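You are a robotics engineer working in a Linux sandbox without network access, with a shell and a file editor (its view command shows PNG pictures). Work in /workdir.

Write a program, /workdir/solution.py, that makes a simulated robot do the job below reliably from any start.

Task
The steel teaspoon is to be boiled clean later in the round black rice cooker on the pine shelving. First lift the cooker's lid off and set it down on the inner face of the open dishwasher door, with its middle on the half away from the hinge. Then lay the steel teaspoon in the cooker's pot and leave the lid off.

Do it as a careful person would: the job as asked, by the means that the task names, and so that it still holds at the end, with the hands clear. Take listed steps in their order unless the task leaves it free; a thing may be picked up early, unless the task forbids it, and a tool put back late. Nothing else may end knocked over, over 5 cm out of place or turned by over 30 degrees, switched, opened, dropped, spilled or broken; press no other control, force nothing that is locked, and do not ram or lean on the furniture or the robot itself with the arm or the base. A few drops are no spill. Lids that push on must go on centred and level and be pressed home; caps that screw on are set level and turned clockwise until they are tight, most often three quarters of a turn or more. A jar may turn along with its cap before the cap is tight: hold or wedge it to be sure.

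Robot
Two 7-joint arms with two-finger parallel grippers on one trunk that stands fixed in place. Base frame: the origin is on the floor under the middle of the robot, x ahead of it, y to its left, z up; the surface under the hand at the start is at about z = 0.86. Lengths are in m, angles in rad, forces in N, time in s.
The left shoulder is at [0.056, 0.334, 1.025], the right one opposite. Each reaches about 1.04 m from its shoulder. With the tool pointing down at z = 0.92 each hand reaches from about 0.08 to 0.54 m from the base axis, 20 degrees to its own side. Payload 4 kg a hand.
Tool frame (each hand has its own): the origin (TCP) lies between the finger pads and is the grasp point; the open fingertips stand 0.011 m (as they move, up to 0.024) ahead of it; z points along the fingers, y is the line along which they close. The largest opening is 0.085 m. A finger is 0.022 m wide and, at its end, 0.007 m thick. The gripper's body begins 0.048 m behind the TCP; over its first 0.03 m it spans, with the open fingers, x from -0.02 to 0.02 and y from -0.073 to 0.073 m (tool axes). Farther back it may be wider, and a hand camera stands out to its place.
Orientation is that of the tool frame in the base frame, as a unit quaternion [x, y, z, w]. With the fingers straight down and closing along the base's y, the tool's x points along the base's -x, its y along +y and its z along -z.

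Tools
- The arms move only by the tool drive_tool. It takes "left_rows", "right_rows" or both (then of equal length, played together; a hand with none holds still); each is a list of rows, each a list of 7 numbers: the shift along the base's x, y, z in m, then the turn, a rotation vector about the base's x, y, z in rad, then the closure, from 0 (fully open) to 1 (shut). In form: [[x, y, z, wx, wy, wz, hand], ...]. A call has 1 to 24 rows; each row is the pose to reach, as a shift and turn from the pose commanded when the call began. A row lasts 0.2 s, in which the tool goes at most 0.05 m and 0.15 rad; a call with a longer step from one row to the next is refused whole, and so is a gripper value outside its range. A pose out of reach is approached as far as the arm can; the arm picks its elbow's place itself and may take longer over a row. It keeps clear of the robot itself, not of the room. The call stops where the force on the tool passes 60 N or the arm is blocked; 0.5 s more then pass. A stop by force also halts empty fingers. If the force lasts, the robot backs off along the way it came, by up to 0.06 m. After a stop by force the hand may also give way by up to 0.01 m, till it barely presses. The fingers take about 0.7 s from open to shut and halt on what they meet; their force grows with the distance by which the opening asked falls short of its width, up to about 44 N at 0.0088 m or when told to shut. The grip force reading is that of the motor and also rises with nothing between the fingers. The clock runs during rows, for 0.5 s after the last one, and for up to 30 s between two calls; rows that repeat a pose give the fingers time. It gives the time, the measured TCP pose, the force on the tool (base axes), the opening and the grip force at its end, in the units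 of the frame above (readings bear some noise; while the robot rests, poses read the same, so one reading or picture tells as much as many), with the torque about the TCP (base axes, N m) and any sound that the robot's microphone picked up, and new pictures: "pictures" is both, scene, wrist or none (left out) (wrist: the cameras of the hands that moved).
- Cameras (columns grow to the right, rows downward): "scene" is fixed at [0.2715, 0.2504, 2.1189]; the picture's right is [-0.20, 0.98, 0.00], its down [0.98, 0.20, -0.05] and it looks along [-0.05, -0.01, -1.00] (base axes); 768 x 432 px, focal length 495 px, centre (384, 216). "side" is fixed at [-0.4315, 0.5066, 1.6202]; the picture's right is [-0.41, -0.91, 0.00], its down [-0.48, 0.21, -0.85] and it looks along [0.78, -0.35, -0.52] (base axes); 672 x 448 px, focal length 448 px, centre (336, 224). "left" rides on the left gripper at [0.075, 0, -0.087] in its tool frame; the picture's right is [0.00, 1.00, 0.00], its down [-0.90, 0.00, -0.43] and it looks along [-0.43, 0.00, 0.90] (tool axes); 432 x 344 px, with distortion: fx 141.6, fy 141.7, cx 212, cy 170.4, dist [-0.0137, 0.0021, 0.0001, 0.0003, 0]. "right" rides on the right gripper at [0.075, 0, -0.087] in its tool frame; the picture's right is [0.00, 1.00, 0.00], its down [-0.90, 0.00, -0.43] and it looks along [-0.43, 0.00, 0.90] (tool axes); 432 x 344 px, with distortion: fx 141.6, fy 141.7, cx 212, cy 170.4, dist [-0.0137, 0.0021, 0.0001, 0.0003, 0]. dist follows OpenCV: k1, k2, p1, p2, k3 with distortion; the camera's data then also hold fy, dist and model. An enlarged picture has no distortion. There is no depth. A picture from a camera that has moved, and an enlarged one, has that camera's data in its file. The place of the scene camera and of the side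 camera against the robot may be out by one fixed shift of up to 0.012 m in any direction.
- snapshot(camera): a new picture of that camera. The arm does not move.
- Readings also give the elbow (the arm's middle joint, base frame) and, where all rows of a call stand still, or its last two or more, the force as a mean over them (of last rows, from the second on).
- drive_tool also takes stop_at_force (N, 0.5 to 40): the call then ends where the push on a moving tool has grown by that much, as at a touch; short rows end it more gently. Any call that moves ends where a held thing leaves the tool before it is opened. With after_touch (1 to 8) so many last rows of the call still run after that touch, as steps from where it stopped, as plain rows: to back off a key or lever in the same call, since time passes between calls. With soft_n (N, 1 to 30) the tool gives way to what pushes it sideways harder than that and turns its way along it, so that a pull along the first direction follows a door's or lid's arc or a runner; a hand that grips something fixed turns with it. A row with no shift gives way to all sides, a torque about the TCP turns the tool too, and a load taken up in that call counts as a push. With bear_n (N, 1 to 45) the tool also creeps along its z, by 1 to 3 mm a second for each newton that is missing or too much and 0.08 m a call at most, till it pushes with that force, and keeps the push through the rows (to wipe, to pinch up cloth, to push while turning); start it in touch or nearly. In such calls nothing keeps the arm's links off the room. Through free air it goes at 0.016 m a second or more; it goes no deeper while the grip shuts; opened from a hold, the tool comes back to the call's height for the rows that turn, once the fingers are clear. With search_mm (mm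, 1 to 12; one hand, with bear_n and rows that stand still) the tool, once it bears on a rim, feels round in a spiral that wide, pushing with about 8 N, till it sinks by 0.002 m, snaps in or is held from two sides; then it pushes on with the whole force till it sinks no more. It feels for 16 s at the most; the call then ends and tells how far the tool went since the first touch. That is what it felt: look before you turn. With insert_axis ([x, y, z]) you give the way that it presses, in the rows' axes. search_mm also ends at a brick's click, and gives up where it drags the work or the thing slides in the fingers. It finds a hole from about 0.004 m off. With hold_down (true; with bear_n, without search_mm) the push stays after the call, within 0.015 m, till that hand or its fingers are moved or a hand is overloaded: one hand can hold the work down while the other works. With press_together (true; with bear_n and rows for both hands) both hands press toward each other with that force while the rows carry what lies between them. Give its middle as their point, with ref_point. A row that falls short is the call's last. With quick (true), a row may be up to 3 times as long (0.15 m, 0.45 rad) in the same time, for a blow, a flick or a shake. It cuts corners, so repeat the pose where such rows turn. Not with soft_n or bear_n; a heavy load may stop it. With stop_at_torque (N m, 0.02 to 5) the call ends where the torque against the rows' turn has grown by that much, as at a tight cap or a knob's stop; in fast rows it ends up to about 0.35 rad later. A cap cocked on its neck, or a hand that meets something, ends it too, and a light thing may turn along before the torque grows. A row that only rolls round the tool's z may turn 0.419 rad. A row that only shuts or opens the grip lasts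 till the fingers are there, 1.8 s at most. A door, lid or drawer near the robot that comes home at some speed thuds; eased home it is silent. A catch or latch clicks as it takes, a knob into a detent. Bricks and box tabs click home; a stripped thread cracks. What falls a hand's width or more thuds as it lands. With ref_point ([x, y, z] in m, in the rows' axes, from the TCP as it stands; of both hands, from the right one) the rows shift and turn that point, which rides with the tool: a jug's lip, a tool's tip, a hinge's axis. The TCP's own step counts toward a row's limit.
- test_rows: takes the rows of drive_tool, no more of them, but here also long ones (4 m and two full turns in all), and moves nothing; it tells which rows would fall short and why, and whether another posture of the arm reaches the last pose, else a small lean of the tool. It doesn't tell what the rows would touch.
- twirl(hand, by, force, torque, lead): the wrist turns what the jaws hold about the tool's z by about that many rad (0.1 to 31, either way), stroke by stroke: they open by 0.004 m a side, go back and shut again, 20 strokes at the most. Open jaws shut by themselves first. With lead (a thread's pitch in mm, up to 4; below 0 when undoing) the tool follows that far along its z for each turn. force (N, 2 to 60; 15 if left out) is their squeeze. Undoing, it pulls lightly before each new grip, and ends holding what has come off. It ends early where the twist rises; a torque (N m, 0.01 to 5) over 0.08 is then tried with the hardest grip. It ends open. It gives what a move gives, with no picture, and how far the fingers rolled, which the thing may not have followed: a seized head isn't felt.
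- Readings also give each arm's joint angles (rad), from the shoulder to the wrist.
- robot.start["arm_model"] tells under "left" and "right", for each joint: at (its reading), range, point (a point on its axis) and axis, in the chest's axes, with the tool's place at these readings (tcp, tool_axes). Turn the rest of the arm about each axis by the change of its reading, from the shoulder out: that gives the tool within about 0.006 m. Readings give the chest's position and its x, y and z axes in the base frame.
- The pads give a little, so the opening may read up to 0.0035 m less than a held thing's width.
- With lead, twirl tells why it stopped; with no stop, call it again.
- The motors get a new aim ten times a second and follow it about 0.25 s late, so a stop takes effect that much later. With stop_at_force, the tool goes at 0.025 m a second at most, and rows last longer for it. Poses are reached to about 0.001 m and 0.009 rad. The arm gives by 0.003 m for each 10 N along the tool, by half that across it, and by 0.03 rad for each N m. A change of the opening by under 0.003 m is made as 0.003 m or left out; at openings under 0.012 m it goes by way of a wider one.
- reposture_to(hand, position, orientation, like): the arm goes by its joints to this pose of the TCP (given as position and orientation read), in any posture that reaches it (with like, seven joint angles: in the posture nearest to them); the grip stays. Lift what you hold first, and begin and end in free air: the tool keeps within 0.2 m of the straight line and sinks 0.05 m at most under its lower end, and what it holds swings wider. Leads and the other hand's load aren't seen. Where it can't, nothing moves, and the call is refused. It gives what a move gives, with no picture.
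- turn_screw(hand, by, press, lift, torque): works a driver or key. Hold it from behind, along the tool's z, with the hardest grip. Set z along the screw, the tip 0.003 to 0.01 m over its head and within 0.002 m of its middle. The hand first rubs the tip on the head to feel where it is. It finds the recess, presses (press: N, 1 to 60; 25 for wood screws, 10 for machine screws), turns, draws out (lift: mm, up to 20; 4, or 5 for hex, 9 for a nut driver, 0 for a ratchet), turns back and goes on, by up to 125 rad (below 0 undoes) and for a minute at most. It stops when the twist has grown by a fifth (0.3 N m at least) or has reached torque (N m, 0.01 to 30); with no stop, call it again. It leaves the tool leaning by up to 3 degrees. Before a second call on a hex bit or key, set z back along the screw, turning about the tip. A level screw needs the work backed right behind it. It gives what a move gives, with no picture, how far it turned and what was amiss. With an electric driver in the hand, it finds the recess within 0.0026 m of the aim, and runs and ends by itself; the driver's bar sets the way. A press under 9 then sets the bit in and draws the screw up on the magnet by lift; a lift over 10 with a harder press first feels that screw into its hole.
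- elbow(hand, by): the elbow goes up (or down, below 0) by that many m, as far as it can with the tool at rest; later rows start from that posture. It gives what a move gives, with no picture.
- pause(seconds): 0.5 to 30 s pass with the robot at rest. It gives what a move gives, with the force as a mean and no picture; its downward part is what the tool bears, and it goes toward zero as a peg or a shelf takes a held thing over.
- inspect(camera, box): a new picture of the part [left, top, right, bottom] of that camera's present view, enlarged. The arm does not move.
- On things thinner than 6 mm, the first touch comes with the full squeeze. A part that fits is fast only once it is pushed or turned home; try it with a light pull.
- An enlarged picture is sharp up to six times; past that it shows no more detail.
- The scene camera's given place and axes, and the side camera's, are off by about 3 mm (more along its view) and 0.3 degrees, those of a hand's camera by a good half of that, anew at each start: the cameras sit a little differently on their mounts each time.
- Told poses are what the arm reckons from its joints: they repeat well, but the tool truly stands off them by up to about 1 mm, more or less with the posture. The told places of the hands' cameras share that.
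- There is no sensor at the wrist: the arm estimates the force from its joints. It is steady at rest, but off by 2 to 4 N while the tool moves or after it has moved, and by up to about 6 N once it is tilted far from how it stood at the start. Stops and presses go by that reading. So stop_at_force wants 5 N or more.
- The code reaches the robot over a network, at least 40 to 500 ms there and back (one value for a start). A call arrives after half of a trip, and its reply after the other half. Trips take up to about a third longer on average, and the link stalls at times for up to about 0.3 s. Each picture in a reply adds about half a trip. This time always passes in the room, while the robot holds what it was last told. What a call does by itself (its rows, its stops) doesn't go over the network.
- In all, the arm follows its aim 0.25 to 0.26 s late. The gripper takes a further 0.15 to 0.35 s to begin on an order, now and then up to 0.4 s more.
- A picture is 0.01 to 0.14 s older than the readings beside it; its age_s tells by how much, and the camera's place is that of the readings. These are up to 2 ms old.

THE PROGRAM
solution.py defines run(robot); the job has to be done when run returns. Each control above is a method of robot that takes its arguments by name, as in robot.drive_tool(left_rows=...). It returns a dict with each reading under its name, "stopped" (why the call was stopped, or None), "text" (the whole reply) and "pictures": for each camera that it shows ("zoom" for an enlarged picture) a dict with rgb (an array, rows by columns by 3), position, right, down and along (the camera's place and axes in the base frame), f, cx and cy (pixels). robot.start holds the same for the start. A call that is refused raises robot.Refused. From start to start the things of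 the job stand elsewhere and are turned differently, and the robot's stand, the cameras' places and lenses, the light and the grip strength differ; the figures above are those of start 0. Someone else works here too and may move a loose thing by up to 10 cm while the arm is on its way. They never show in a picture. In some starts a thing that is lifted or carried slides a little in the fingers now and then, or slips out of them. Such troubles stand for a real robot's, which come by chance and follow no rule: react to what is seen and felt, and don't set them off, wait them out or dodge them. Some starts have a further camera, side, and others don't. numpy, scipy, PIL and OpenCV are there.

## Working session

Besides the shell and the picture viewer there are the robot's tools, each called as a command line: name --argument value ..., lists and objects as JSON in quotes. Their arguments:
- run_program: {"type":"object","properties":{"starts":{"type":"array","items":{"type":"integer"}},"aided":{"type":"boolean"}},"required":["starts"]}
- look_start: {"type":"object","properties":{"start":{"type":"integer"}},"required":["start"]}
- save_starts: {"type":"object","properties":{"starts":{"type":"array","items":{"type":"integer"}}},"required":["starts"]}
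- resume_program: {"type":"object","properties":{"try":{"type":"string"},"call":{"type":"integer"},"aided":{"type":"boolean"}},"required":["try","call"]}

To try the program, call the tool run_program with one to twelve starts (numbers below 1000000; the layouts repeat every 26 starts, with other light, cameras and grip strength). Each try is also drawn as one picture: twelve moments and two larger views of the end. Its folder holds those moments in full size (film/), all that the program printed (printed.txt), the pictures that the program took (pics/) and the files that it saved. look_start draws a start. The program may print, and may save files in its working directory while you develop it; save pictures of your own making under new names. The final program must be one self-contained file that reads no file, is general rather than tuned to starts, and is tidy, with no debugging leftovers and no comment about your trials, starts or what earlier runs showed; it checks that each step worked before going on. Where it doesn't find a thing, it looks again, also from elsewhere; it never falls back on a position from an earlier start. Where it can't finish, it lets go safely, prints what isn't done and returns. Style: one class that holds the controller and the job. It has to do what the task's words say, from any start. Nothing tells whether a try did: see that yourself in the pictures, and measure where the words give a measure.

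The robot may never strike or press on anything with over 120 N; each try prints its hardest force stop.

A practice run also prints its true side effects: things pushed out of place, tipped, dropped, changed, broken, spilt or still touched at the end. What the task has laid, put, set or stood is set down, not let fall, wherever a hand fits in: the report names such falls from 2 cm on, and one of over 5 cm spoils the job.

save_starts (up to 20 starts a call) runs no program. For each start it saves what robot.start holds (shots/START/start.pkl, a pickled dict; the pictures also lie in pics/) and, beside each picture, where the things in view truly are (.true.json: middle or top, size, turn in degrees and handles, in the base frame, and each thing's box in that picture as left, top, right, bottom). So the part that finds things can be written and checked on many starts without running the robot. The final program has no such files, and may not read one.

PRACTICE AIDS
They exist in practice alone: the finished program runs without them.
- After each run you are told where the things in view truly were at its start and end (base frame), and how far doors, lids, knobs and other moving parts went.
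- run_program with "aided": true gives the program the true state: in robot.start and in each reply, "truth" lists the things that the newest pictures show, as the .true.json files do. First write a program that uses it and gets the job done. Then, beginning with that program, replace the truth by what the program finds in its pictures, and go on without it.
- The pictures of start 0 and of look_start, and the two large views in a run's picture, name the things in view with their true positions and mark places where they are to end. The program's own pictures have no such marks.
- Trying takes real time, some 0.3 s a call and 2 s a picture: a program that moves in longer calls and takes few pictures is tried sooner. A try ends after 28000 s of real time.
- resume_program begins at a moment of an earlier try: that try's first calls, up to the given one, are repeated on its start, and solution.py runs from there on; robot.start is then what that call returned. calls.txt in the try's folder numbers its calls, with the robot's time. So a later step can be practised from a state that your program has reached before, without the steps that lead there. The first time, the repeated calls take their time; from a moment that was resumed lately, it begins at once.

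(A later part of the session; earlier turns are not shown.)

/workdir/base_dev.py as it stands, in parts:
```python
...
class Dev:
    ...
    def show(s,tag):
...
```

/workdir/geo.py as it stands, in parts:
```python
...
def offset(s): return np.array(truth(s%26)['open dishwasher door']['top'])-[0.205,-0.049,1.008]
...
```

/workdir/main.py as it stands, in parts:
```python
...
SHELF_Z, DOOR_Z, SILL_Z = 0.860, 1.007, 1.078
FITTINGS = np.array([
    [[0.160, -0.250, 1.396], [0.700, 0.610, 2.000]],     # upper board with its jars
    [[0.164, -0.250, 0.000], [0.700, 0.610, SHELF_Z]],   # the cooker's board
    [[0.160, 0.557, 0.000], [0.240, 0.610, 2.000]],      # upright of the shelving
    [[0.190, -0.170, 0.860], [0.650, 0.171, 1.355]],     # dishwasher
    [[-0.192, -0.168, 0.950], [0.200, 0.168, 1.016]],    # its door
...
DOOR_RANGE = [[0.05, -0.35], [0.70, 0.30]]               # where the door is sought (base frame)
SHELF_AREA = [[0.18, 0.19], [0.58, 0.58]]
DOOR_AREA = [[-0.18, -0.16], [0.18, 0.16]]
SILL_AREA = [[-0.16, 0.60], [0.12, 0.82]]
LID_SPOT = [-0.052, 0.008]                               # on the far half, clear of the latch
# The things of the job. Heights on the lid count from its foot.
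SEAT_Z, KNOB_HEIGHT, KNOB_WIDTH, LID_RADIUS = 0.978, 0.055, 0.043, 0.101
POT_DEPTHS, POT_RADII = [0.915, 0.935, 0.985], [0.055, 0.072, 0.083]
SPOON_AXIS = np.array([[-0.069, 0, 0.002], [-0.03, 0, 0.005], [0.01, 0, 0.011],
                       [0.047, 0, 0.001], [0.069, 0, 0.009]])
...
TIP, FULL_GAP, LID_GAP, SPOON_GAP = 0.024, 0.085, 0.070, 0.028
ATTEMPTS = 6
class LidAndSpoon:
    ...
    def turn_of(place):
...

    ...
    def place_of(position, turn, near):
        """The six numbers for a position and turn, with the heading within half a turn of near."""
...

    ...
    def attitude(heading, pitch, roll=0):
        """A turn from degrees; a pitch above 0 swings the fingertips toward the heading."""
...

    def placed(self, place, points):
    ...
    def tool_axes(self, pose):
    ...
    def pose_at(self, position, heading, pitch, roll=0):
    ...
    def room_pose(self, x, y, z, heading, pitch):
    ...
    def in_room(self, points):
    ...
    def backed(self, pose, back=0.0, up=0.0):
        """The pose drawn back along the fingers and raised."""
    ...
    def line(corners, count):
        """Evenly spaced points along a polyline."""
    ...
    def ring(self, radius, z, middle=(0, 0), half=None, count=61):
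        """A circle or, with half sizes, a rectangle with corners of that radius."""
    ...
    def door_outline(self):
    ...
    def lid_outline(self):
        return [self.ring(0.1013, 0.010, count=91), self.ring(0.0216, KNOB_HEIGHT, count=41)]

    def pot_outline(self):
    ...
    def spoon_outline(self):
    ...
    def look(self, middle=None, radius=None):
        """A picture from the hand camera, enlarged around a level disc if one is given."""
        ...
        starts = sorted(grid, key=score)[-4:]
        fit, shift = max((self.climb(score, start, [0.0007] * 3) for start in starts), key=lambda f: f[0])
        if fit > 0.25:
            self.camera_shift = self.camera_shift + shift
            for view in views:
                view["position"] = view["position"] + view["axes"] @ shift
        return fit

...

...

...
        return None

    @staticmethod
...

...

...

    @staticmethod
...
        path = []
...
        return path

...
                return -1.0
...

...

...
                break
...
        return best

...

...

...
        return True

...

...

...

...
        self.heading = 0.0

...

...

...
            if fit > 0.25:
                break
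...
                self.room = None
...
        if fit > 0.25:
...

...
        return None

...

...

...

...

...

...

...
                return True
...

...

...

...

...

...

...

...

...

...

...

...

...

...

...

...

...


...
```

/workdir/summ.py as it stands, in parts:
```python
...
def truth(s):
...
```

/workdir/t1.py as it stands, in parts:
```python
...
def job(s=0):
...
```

View /workdir/v/a.png

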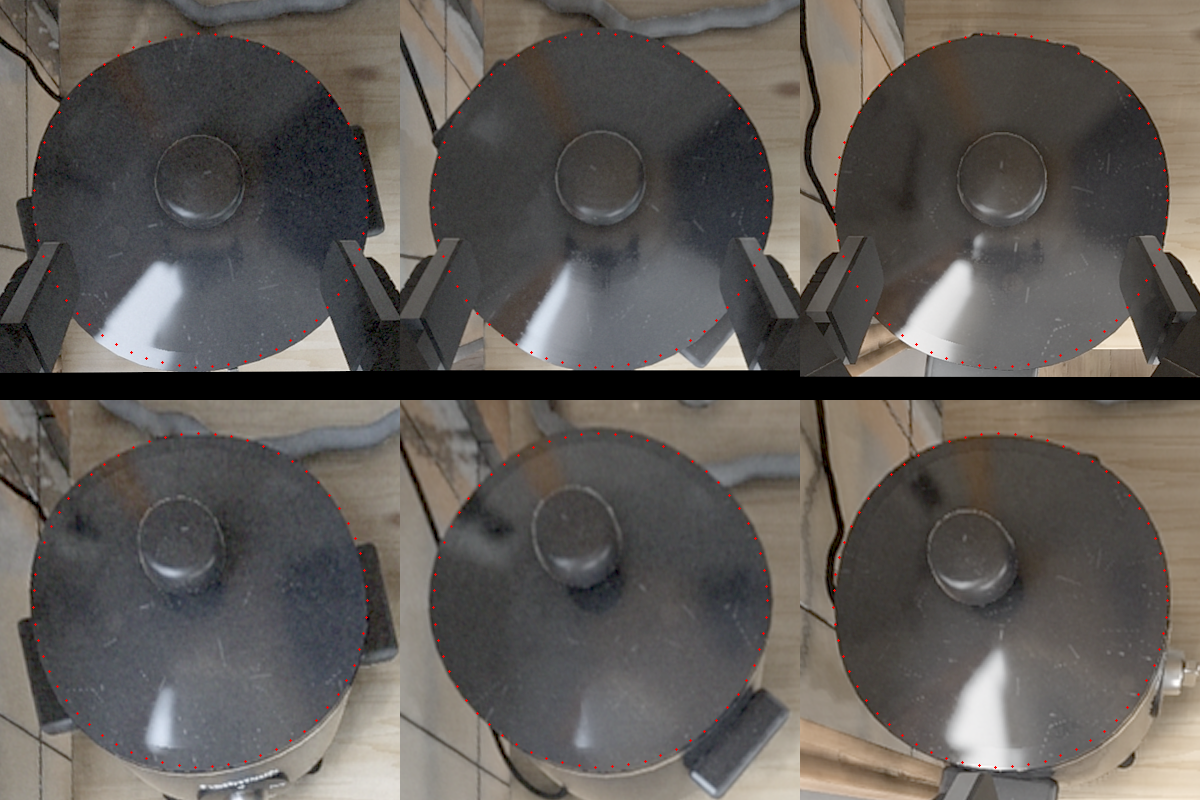

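```bash
cd /workdir; python3 - <<'E'
s=open('main.py').read()
s=s.replace("self.ring(0.0985, 0.015, count=91), self.ring(0.0213, KNOB_HEIGHT, count=41)","self.ring(0.1013, 0.010, count=91), self.ring(0.0216, KNOB_HEIGHT, count=41)")
s=s.replace("0.043, 0.099","0.043, 0.101")
s+='''
    # ---------------------------------------------------------------- arm and clearance

    def chain(self, joints):
        """The TCP, the tool's axes, and each joint's point and axis, at these joint angles."""
        turn, shift = np.array(self.reading["chest axes"]).T, np.array(self.reading["chest position"])
        points, axes = [], []
        for angle, at, point, axis in zip(joints, self.arm["at"], self.arm["point"], self.arm["axis"]):
            points.append(turn @ point + shift)
            axes.append(turn @ axis)
            turn = turn @ cv2.Rodrigues(np.multiply(axis, angle - at))[0]
            shift = points[-1] - turn @ point
        return (turn @ self.arm["tcp"] + shift, turn @ np.transpose(self.arm["tool_axes"]),
                np.array(points), np.array(axes))

    def solve(self, pose, joints):
        """Joint angles near the given ones that reach a pose well inside their ranges, or None."""
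        low, high = (np.array(self.arm["range"]) + [0.05, -0.05]).T
        low[3] = 0.3                                     # the elbow stays a little bent
        wanted = self.tool_axes(pose)
        for _ in range(15):
            tcp, tool, points, axes = self.chain(joints)
            error = np.r_[pose[:3] - tcp, 0.15 * np.cross(tool.T, wanted.T).sum(0)]
            if np.linalg.norm(error) < 0.0005:
                return joints
            jacobian = np.vstack([np.cross(axes, tcp - points).T, 0.3 * axes.T])
            change = jacobian.T @ np.linalg.solve(jacobian @ jacobian.T + 1e-4 * np.eye(6), error)
            joints = np.clip(joints + change, low, high)
        return None

    @staticmethod
    def hand_balls(gap):
        """Balls [x, y, z, radius] that cover the hand and wrist but the pads; z runs up the arm."""
        balls = [[0, 0, z, 0.041] for z in (0.125, 0.16, 0.195, 0.23, 0.265)]
        balls += [[0, 0, 0.31, 0.06], [-0.036, 0, 0.09, 0.02], [-0.036, 0, 0.11, 0.02]]
        for side in (1, -1):
            balls += [[0, side * 0.02, 0.08, 0.028], [0.078, side * 0.008, 0.098, 0.02],
                      [0.064, side * 0.032, 0.15, 0.017]]
            for x in (0.01, -0.01):
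                balls += [[x, side * (0.021 + 0.5 * gap), 0.027, 0.01],
                          [x, side * (0.037 + 0.3 * gap), 0.048, 0.01],
                          [x, side * (0.052 + 0.15 * gap), 0.069, 0.01]]
        return np.array(balls)

    def clearance(self, points, radii):
        """The least distance of balls from the fittings, and from the cooker once it is known."""
        local = self.in_room(points)[:, None]
        beyond = np.maximum(FITTINGS[:, 0] - local, local - FITTINGS[:, 1])
        distance = (np.linalg.norm(np.maximum(beyond, 0), axis=2) + np.minimum(beyond.max(2), 0)).min(1)
        if self.pot is not None:
            out, z = np.linalg.norm(points[:, :2] - self.pot[:2], axis=1), points[:, 2]
            aside = np.maximum(out - LID_RADIUS, np.interp(z, POT_DEPTHS, POT_RADII) - out)
            distance = np.minimum(distance, np.hypot(np.maximum(aside, 0), np.maximum(z - POT_DEPTHS[-1], 0)))
        return (distance - radii).min()

    def hand_clearance(self, pose, gap):
        balls = self.hand_balls(gap)
        return self.clearance(self.placed(pose, balls[:, :3]), balls[:, 3])

    @staticmethod
    def steps_through(start, poses, step):
        path = []
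        for pose in poses:
            change = pose - start
            count = int(max(np.linalg.norm(change[:3]) / step, np.linalg.norm(change[3:]) / 0.11)) + 1
            path += [start + change * k / count for k in range(1, count + 1)]
            start = pose
        return path

    def path_clearance(self, poses, gap):
        """The least clearance of arm and hand on the way through poses; -1 if out of reach."""
        joints, least = np.array(self.reading["left_joint angles"]), np.inf
        for pose in self.steps_through(self.pose, poses, 0.025):
            joints = self.solve(pose, joints)
            if joints is None:
                return -1.0
            shoulder, elbow, wrist = self.chain(joints)[2][[1, 3, 5]]
            least = min(least, self.hand_clearance(pose, gap), self.clearance(elbow[None], 0.07),
                        self.clearance(self.line([shoulder, elbow, wrist], 24), 0.048))
        return least

    def best_path(self, options, gap):
        """Of (cost, poses) options, the cheapest in reach, where a lack of room adds to the cost."""
        def squeeze(clearance):
            return (max(0.0, 0.028 - clearance) / 0.009) ** 2 if clearance > 0.005 else np.inf

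        rough = [cost + squeeze(self.hand_clearance(poses[-1], gap)) for cost, poses in options]
        best_cost, best = np.inf, None
        for index in np.argsort(rough)[:250]:
            if rough[index] >= best_cost - 0.2:
                break
            cost, poses = options[index]
            cost += squeeze(self.path_clearance(poses, gap))
            if cost < best_cost:
                best_cost, best = cost, poses
        return best

    # ---------------------------------------------------------------- moving

    def drive(self, rows, **options):
        """Play rows with the present opening; False if the call was stopped."""
        rows = [[*map(float, row), float(1 - self.gap / FULL_GAP)] for row in rows]
        self.reading = self.robot.drive_tool(left_rows=rows, **options)
        return not self.reading["stopped"]

    def travel(self, *poses, step=0.035, **options):
        """Go through the poses; False if the tool was stopped on the way."""
        path = self.steps_through(self.pose, poses, step)
        for first in range(0, len(path), 24):
            here, part = self.pose, path[first:first + 24]
            back = self.turn_of(here).T
            self.heading = (here[5] + part[-1][5]) / 2
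            rows = [np.r_[pose[:3] - here[:3], Rotation.from_matrix(self.turn_of(pose) @ back).as_rotvec()]
                    for pose in part]
            if not self.drive(rows, **options):
                return False
        return True

    def go(self, *poses, gap=None):
        """Move the empty hand through free air."""
        self.gap = self.gap if gap is None else gap
        if not self.travel(*poses):
            raise RuntimeError("the arm was stopped on its way: " + self.reading["stopped"])

    def touch_down(self, pose):
        """Creep toward a pose; True if something was met on the way."""
        return not self.travel(pose, step=0.003, stop_at_force=6)

    def set_gap(self, gap):
        self.gap = gap
        self.drive(np.zeros((2, 6)))
        return self.reading["left_finger_gap"]

    def go_home(self):
        """Bring the arm to its upright posture in front of the shoulder, camera ahead."""
        pose = self.pose_at([0.28, 0.33, 1.24], 0, 30)
        self.reading = self.robot.reposture_to(
            hand="left", position=pose[:3].tolist(), like=[0, -0.5, 0, 1.7, 0, 1.4, 0],
            orientation=Rotation.from_matrix(self.tool_axes(pose)).as_quat().tolist())
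        self.heading = 0.0

    def lobby(self):
        """A pose in the free space between the door, the shelving and the sill."""
        return self.room_pose(0.07, 0.38, 1.15, 0, 35)

    # ---------------------------------------------------------------- the kitchen

    def find_door(self):
        """Place the fittings by the open door: roughly from afar, then from beside it."""
        outline, headings = self.door_outline(), np.radians(np.arange(-20, 21))
        views = [self.view_from(self.lens)]
        self.go_home()
        for retry in (self.pose_at([0.28, 0.24, 1.24], -25, 28), self.pose_at([0.26, 0.15, 1.24], -50, 25), None):
            views.append(self.look())
            fit, self.room = self.locate(views[-1], outline, 0, DOOR_RANGE, headings, 0.003)
            if fit > 0.25:
                break
            if retry is None:
                self.room = None
                raise RuntimeError("the open dishwasher door was not found")
            self.go(retry)
        self.go(self.room_pose(0.0, 0.21, 1.2, -45, 28))
        views.append(self.look())
        self.calibrate_camera(views)
        fit, room = self.locate(views[-1], outline, 0, [self.room - 0.02, self.room + 0.02], headings, 0.002)
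        if fit > 0.25:
            self.room = room
        self.go(self.lobby())

    def find_disc(self, rim, z, area, stations):
        """The place of a level round rim in an area, looked for from one station after another."""
        corners = self.placed(self.room, [[x, y, z + rim[0, 2]] for x, y in itertools.product(*zip(*area))])
        for station in stations:
            self.go(station, gap=FULL_GAP)
            fit, place = self.locate(self.look(corners.mean(0), 0.23), [rim], z, corners)
            if fit > 0.27:
                return place
        return None

    def shelf_stations(self):
        return [self.room_pose(x, y, z, 0, 42) for x, y, z in
                ((0.15, 0.38, 1.15), (0.22, 0.32, 1.10), (0.27, 0.43, 1.09))]

    def door_stations(self):
        return [self.room_pose(x, y, 1.19, heading, 28) for x, y, heading in ((-0.03, 0.15, -55), (0.02, 0.1, -70))]

    # ---------------------------------------------------------------- the lid

    def knob_of(self, lid):
        return self.placed(lid, [0, 0, KNOB_HEIGHT])

    def lid_from_close(self, lid):
        """The lid's place as seen from over it, or None if its rim and knob don't show."""
        rim, knob = self.lid_outline()
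        view = self.look(lid[:3] + [0, 0, 0.02], 0.115)
        rim_fit, lid = self.locate(view, [rim], lid[2], [lid - 0.04, lid + 0.04], cell=0.001)
        knob_fit, lid = self.locate(view, [knob], lid[2], [lid - 0.008, lid + 0.008], cell=0.0006)
        return lid if rim_fit > 0.2 and knob_fit > 0.25 else None

    def holds_lid(self):
        return abs(self.reading["left_finger_gap"] - KNOB_WIDTH) < 0.008

    def grip_lid(self, lid):
        """Take the lid by its knob, with the hand leaning back to fit under the upper board."""
        knob, options = self.knob_of(lid), []
        for pitch, swing in itertools.product((34, 38, 42, 46, 50), (0, -12, 12)):
            grip = self.pose_at(knob, self.bearing(knob) + swing, pitch)
            options.append((((pitch - 38) / 12) ** 2 + (swing / 15) ** 2, [self.backed(grip, 0.075), grip]))
        path = self.best_path(options, LID_GAP)
        if path is None:
            raise RuntimeError("the hand has no room to reach the lid's knob")
        hover, grip = path
        self.go(hover, gap=LID_GAP)
        lid = self.lid_from_close(lid)
        if lid is None or np.linalg.norm(self.knob_of(lid) - knob) > 0.02:
            return False
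        grip[:3] = self.knob_of(lid)
        self.go(self.backed(grip, 0.04))
        self.touch_down(grip)
        if np.linalg.norm(self.pose[:3] - grip[:3]) < 0.008:
            self.set_gap(0)
            if self.holds_lid():
                return True
        self.let_go(LID_GAP)
        return False

    def let_go(self, gap):
        self.set_gap(gap)
        self.go(self.backed(self.pose, 0.06, 0.01))

    def carry_lid(self):
        """Lift the lid, take it round the dishwasher's corner and lower it till the door bears it."""
        start = self.pose
        x, y, z = self.in_room(start[:3])
        way = [(x, y, z + 0.025)]
        if y > DOOR_AREA[1][1]:
            way += [(x - 0.02, np.clip(y, 0.32, 0.42), 1.065), (0.14, 0.33, 1.095), (0.06, 0.22, 1.095)]
        way += [(*LID_SPOT, 1.09), (*LID_SPOT, DOOR_Z + KNOB_HEIGHT - 0.02)]
        pitch = np.degrees(np.linalg.norm(start[3:5]))
        poses = [self.pose_at(point, self.bearing(point), pitch) for point in self.placed(self.room, way[1:])]
        lifted = self.travel(self.backed(start, up=0.025), step=0.008) and self.holds_lid()
        if lifted and self.travel(*poses[:-1], step=0.025) and self.holds_lid():
            self.touch_down(poses[-1])
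        self.let_go(LID_GAP)

    def lid_is_placed(self, lid):
        x, y, _ = self.in_room(lid[:3])
        return -0.11 < x < -0.035 and abs(y) < 0.07

    def move_lid(self):
        rim = self.lid_outline()[0]
        places = [(SEAT_Z, SHELF_AREA, self.shelf_stations()), (DOOR_Z + 0.002, DOOR_AREA, self.door_stations())]
        for _ in range(ATTEMPTS):
            over_door = self.in_room(self.pose[:3])[1] < 0.2
            lid = self.find_disc(rim, *places[int(over_door)])
            if lid is None:
                self.go(self.lobby())
            elif self.lid_is_placed(lid):
                self.go(self.lobby())
                return
            elif self.grip_lid(lid):
                self.carry_lid()
        raise RuntimeError("the lid could not be brought to the door")

    # ---------------------------------------------------------------- the teaspoon

    def find_pot(self):
        outline = self.pot_outline()
        pot = self.find_disc(outline[0], 0, SHELF_AREA, self.shelf_stations())
        if pot is None:
            raise RuntimeError("the open cooker was not found")
        self.go(self.backed(self.pose_at(pot[:3] + [0, 0, 1.03], self.bearing(pot), 42), 0.075))
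        view = self.look(pot[:3] + [0, 0, 0.98], 0.11)
        fit, self.pot = self.locate(view, outline, 0, [pot - 0.03, pot + 0.03], cell=0.001)
        return view

    def find_spoon(self):
        corners = self.placed(self.room, [[x, y, SILL_Z] for x, y in itertools.product(*zip(*SILL_AREA))])
        for x, y, heading in ((-0.01, 0.59, 65), (-0.02, 0.61, 95), (-0.04, 0.64, 30)):
            self.go(self.room_pose(x, y, 1.2, heading, 25), gap=FULL_GAP)
            fit, spoon = self.locate(self.look(corners.mean(0), 0.16), self.spoon_outline(), SILL_Z, corners,
                                     np.radians(np.arange(0, 360, 2.5)), 0.0011)
            if fit > 0.26:
                return spoon
        return None

    def spoon_from_close(self, spoon):
        view = self.look(spoon[:3], 0.08)
        fit, spoon = self.locate(view, self.spoon_outline(), spoon[2], [spoon - 0.015, spoon + 0.015],
                                 spoon[5] + np.radians(np.arange(-12, 12.1, 1)), 0.0006)
        return spoon if fit > 0.22 else None

    def spoon_grip(self, spoon, flip, pitch, roll):
        """The pose that pinches the spoon's middle with the fingertips just over the surface."""
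        turn = self.attitude(np.degrees(spoon[5]) + flip, pitch, roll)
        rise = 0.011 * abs(turn[2, 0]) + (SPOON_GAP / 2 + 0.007) * abs(turn[2, 1])
        return self.place_of(spoon[:3] + [0, 0, rise] + TIP * turn[:, 2], turn, np.radians(self.bearing(spoon)))

    def sill_stage(self, pose):
        return np.r_[self.placed(self.room, [-0.01, 0.58, 1.18]), pose[3:5] / 2, pose[5]]

    def grip_spoon(self, spoon):
        """Pinch the handle; gives the spoon's place in the hand, or None."""
        options = []
        for flip, pitch, roll in itertools.product((180, 0), range(-25, 36, 5), range(-20, 21, 4)):
            grip = self.spoon_grip(spoon, flip, pitch, roll)
            cost = (roll / 10) ** 2 + (((pitch - 8) / 18) ** 2 if flip else 1 + ((pitch - 25) / 18) ** 2)
            options.append((cost, [self.sill_stage(grip), self.backed(grip, 0.03, 0.02), grip]))
        path = self.best_path(options, SPOON_GAP)
        if path is None:
            raise RuntimeError("the hand has no room to reach the teaspoon")
        stage, hover, grip = path
        self.go(stage, hover, gap=SPOON_GAP + 0.01)
        for back in (0.018, None):
            seen = self.spoon_from_close(spoon)
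            if seen is None:
                break
            grip, spoon = grip + seen - spoon, seen
            if back:
                self.go(self.backed(grip, up=back), gap=SPOON_GAP)
                if self.touch_down(self.backed(grip, up=-0.004)):
                    self.go(self.backed(self.pose, up=0.002))
            elif self.set_gap(0) > 0.0008:
                back = self.turn_of(self.pose).T
                return self.place_of(back @ (spoon - self.pose)[:3], back @ self.turn_of(spoon), 0)
        self.set_gap(SPOON_GAP)
        self.go(self.backed(self.pose, up=0.04), stage)
        return None

    def holds_spoon(self):
        return 0.0008 < self.reading["left_finger_gap"] < 0.015

    def laying_path(self, held):
        """The way into the pot that ends with the spoon across its middle, the bowl end lower."""
        options, bearing = [], self.bearing(self.pot)
        across = np.array([np.sin(np.radians(bearing)), -np.cos(np.radians(bearing))])
        for swing, dip, roll in itertools.product(range(-150, 151, 30), (-10, -4, 2, 8, 14, 20, 26), (0, -12, 12)):
            lying = self.attitude(bearing + swing + np.degrees(held[5]), -dip, roll)
            turn = lying @ self.turn_of(held).T
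            lay = self.place_of(self.pot[:3] + [0, 0, 0.925] - turn @ held[:3], turn, np.radians(bearing))
            cost = ((dip - 10) / 10) ** 2 + (roll / 12) ** 2 + (swing / 150) ** 2
            outside = np.r_[self.lobby()[:3], 0.6 * across, lay[5]]
            over = np.r_[self.pot[:3] + [0, 0, 1.065], 0.72 * across, lay[5]]
            mouth = self.backed(lay, up=0.045)
            options.append((cost, [outside, over, mouth, lay]))
        return self.best_path(options, 0.01)

    def carry_spoon(self, held):
        start = self.pose
        if not (self.travel(self.backed(start, up=0.03), step=0.008) and self.holds_spoon()):
            self.go(self.backed(start, up=0.05), self.sill_stage(start))
            return False
        self.look(self.pose[:3], 0.07)
        if not (self.travel(self.sill_stage(start), step=0.025) and self.holds_spoon()):
            return False
        path = self.laying_path(held)
        if path is None:
            raise RuntimeError("the hand has no room to reach into the pot")
        outside, over, mouth, lay = path
        if self.travel(outside, over, step=0.025) and self.holds_spoon():
            self.look(self.pose[:3], 0.07)
            if self.travel(mouth, step=0.005, stop_at_force=7):
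                self.touch_down(self.backed(lay, up=-0.015))
            self.look(self.pose[:3], 0.07)
            self.set_gap(0.022)
            self.go(mouth, over)
        self.go(outside, self.lobby())
        return True

    def move_spoon(self):
        self.find_pot()
        self.go(self.lobby())
        for _ in range(ATTEMPTS):
            spoon = self.find_spoon()
            if spoon is None:
                raise RuntimeError("the teaspoon was not found")
            held = self.grip_spoon(spoon)
            if held is not None and self.carry_spoon(held):
                self.find_pot()
                self.go(self.lobby())
                return

    def run(self):
        try:
            self.find_door()
            for step in (self.move_lid, self.move_spoon):
                step()
                self.undone.pop(0)
            print("Done: the lid is on the dishwasher door and the teaspoon is in the pot.")
        except (RuntimeError, self.robot.Refused) as trouble:
            print(f"Not done: {' and '.join(self.undone)}, because {trouble}.")


def run(robot):
    LidAndSpoon(robot).run()
'''
open('main.py','w').write(s)
E
cat > devtail.py <<'E'


import pickle, sys
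np.set_printoptions(precision=3, suppress=True, linewidth=200)
class Dev(LidAndSpoon):
    def __init__(s, robot):
        s.f = open('log.txt', 'w', buffering=1); s.views = []; s.T = {}; s.n = 0
        outer = s
        class Proxy:
            def __getattr__(p, name):
                a = getattr(robot, name)
                if name in ('start', 'Refused'): return a
                def call(**kw):
                    r = a(**kw); outer.n += 1; outer.note(name, r); return r
                return call
        s.note('start', robot.start)
        super().__init__(Proxy())
    def log(s, *a): print(*a, file=s.f)
    def who(s):
        f = sys._getframe(2); out = []
        while f:
            n = f.f_code.co_name
            if n == 'run': break
            if n not in ('call', 'drive', 'travel', 'note', 'view_from') and n not in out: out.append(n)
            f = f.f_back
        return '<'.join(out[:2])
    def note(s, name, r):
        t = r.get('truth') or []
        new = {x['name']: x for x in (t['things'] if isinstance(t, dict) else t)}
        s.T = {**s.T, **new}
        if 'left_position' in r and name not in ('snapshot', 'inspect'):
            s.log(s.n, s.who(), r['t'], np.array(r['left_position']), 'F', r['left_wrist_force'], 'gap', r['left_finger_gap'], 'q', np.round(r['left_joint angles'], 1), (r['stopped'] or '')[:110], *[l for l in r['text'].split('\n') if not l.startswith(('left_', 'right_', 'chest', 't:', 'stopped'))])
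        for k in ('rice cooker lid', 'teaspoon'):
            if k in new:
                v = (new[k]['centre'], new[k]['yaw'], new[k]['tilt'], new[k]['foot_top_z'])
                if getattr(s, k, None) != v: setattr(s, k, v); s.log('      TRUE', k, *v)
    def view_from(s, *a, **k):
        v = super().view_from(*a, **k); v['id'] = len(s.views); v['truth'] = s.T; v['who'] = s.who(); v['gap'] = s.reading['left_finger_gap']; s.views.append(v); return v
    def locate(s, view, *a, **k):
        r = super().locate(view, *a, **k); s.log('    see', view['id'], s.who(), round(r[0], 2), r[1][:3], np.degrees(r[1][3:]).round(1)); return r
    def best_path(s, options, gap):
        r = super().best_path(options, gap)
        s.log('    plan', None if r is None else (r[-1][:3], np.degrees(r[-1][3:]).round(0), 'clear', round(float(s.path_clearance(r, gap)), 3))); return r
    def calibrate_camera(s, v):
        r = super().calibrate_camera(v); s.log('    cal', r, s.camera_shift * 1000); return r
def run(robot):
    j = Dev(robot)
    try: j.run()
    finally: pickle.dump(dict(room=j.room, pot=j.pot, views=[{k: x for k, x in v.items() if k != 'edges'} for v in j.views]), open('views.pkl', 'wb'))
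E
cat main.py devtail.py > solution.py
cat > t2.py <<'E'
from t1 import *
import itertools
from main import *
def goto(J,poses):
    q=np.array(J.reading['left_joint angles'])
    for p in J.steps_through(J.pose,poses,0.025):
        q=J.solve(p,q);assert q is not None
    J.heading=p[5];J.reading=dict(J.reading,left_position=p[:3],left_orientation=Rotation.from_matrix(J.tool_axes(p)).as_quat());J.reading['left_joint angles']=q
for s in range(26):
    J=job(s);T=truth(s);J.room=np.r_[offset(s)+[0.281,-0.049,0],0,0,0]
    J.reading=dict(J.reading,left_position=[0.28,0.33,1.24],left_orientation=Rotation.from_matrix(J.tool_axes(J.pose_at([0,0,0],0,30))).as_quat());J.reading['left_joint angles']=[0.01,-0.555,0.005,1.71,0.007,1.466,0]
    J.pot=np.r_[T['rice cooker lid']['centre'][:2],0,0,0,0]
    goto(J,[J.lobby(),J.room_pose(-0.01,0.59,1.2,65,25)])
    spoon=np.r_[T['teaspoon']['centre'][:2],1.078,0,0,np.radians(T['teaspoon']['yaw'])]
    options=[];lab={};t=time.time()
    for flip, pitch, roll in itertools.product((180, 0), range(-25, 36, 5), range(-20, 21, 4)):
        grip = J.spoon_grip(spoon, flip, pitch, roll)
        cost = (roll / 10) ** 2 + (((pitch - 8) / 18) ** 2 if flip else 1 + ((pitch - 25) / 18) ** 2)
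        options.append((cost, [J.sill_stage(grip), J.backed(grip, 0.03, 0.02), grip]));lab[id(options[-1][1])]=(flip,pitch,roll)
    p=J.best_path(options,SPOON_GAP)
    if p is None: print(s,'none');continue
    print(s,lab[id(p)],round(J.path_clearance(p,SPOON_GAP),3),round(time.time()-t,1),end=' | ');t=time.time()
    goto(J,p);back=J.turn_of(J.pose).T;held=J.place_of(back@(spoon-J.pose)[:3],back@J.turn_of(spoon),0);goto(J,p[:1])
    l=J.laying_path(held)
    if l is None: print('nolay');continue
    R=J.turn_of(l[-1])@J.turn_of(held)
    ends=np.array([J.placed(q,J.placed(held,SPOON_AXIS)) for q in J.steps_through(l[0],l[1:3],0.01)]).reshape(-1,3)
    print(np.degrees(l[-1][3:]).round(),Rotation.from_matrix(R).as_euler('ZYX',degrees=True).round(),round(J.path_clearance(l,0.01),3),'spoon',round(J.clearance(ends,0),3),round(time.time()-t,1))
E
python3 t2.py
```

```text
0 (180, 10, 0) 0.03 0.1 | [ -0. -18.  -1.] [179.   8.   0.] 0.021 spoon 0.01 0.1
1 (180, 15, 12) 0.03 0.1 | [ -0. -17.   1.] [178.   2.  12.] 0.019 spoon 0.012 0.2
2 (180, 10, 8) 0.022 0.1 | [ -2. -18.   7.] [-174.    8.   12.] 0.018 spoon 0.01 0.3
3 (0, 20, 4) 0.03 0.2 | [  2. -18.  -6.] [-7.  2. -0.] 0.02 spoon 0.012 0.7
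4 (180, 30, 0) 0.027 0.1 | [  2. -20.   5.] [-175.  -10.    0.] 0.022 spoon 0.009 0.1
5 (180, 15, 0) 0.038 0.1 | [ -0. -17.  -1.] [179.   2.   0.] 0.02 spoon 0.012 0.2
6 (0, 30, 0) 0.025 0.1 | [  2. -22.   5.] [ 5.  8. -0.] 0.018 spoon 0.01 0.4
7 (180, 15, 4) 0.021 0.1 | [  7. -16.  13.] [-168.    2.    0.] 0.02 spoon 0.012 0.1
8 (180, 15, 4) 0.024 0.1 | [  7. -16.  10.] [-170.    2.    0.] 0.02 spoon 0.012 0.1
9 (0, 20, 16) 0.025 0.3 | [  6. -17.   9.] [  5.   2. -12.] 0.023 spoon 0.012 0.3
10 (180, 15, -8) 0.02 0.1 | [  5. -17.   1.] [-176.    2.  -12.] 0.019 spoon 0.012 0.1
11 (0, 30, 0) 0.035 0.1 | [  2. -22.   6.] [6. 8. 0.] 0.018 spoon 0.01 0.4
12 (180, 5, 4) 0.021 0.1 | [  3. -13.  -2.] [178.   8.   0.] 0.019 spoon 0.01 0.2
13 (180, 0, 12) 0.014 0.1 | [  1. -14.   4.] [-176.   14.   12.] 0.025 spoon 0.009 0.2
14 (180, 0, 8) 0.022 0.1 | [  2. -16. -23.] [156.  14.  -0.] 0.015 spoon 0.009 1.1
15 (180, 10, -4) 0.025 0.1 | [  2. -12.  28.] [-152.    2.    0.] 0.021 spoon 0.012 0.2
16 (180, -5, 4) 0.019 0.1 | [  1. -10. -19.] [161.  14.  -0.] 0.02 spoon 0.009 0.4
17 (180, 10, 0) 0.025 0.1 | [  1. -18.   4.] [-176.    8.    0.] 0.021 spoon 0.01 0.1
18 (0, 20, -16) 0.021 0.1 | [  8. -16.  38.] [43.  2. 12.] 0.018 spoon 0.012 0.8
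19 (0, 30, 4) 0.024 0.3 | [  4. -16.   0.] [-0. 14.  0.] 0.022 spoon 0.009 0.1
20 (180, -5, 4) 0.024 0.1 | [ -1. -15. -18.] [162.  20.  -0.] 0.019 spoon 0.008 0.9
21 (0, 10, -20) 0.023 0.1 | [  5. -12. 161.] [162.  20.  12.] 0.021 spoon 0.008 0.7
22 (0, 30, 0) 0.035 0.1 | [  3. -22.   9.] [9. 8. 0.] 0.018 spoon 0.01 0.3
23 (180, 0, 16) 0.017 0.1 | [  7. -19.   9.] [-172.   20.   12.] 0.018 spoon 0.008 0.9
24 (180, -10, 0) 0.029 0.2 | [ -0. -20.  33.] [-143.   26.   12.] 0.007 spoon 0.009 4.2
25 (180, 25, 0) 0.026 0.1 | [  1. -21.   4.] [-176.   -4.    0.] 0.019 spoon 0.01 0.1
```

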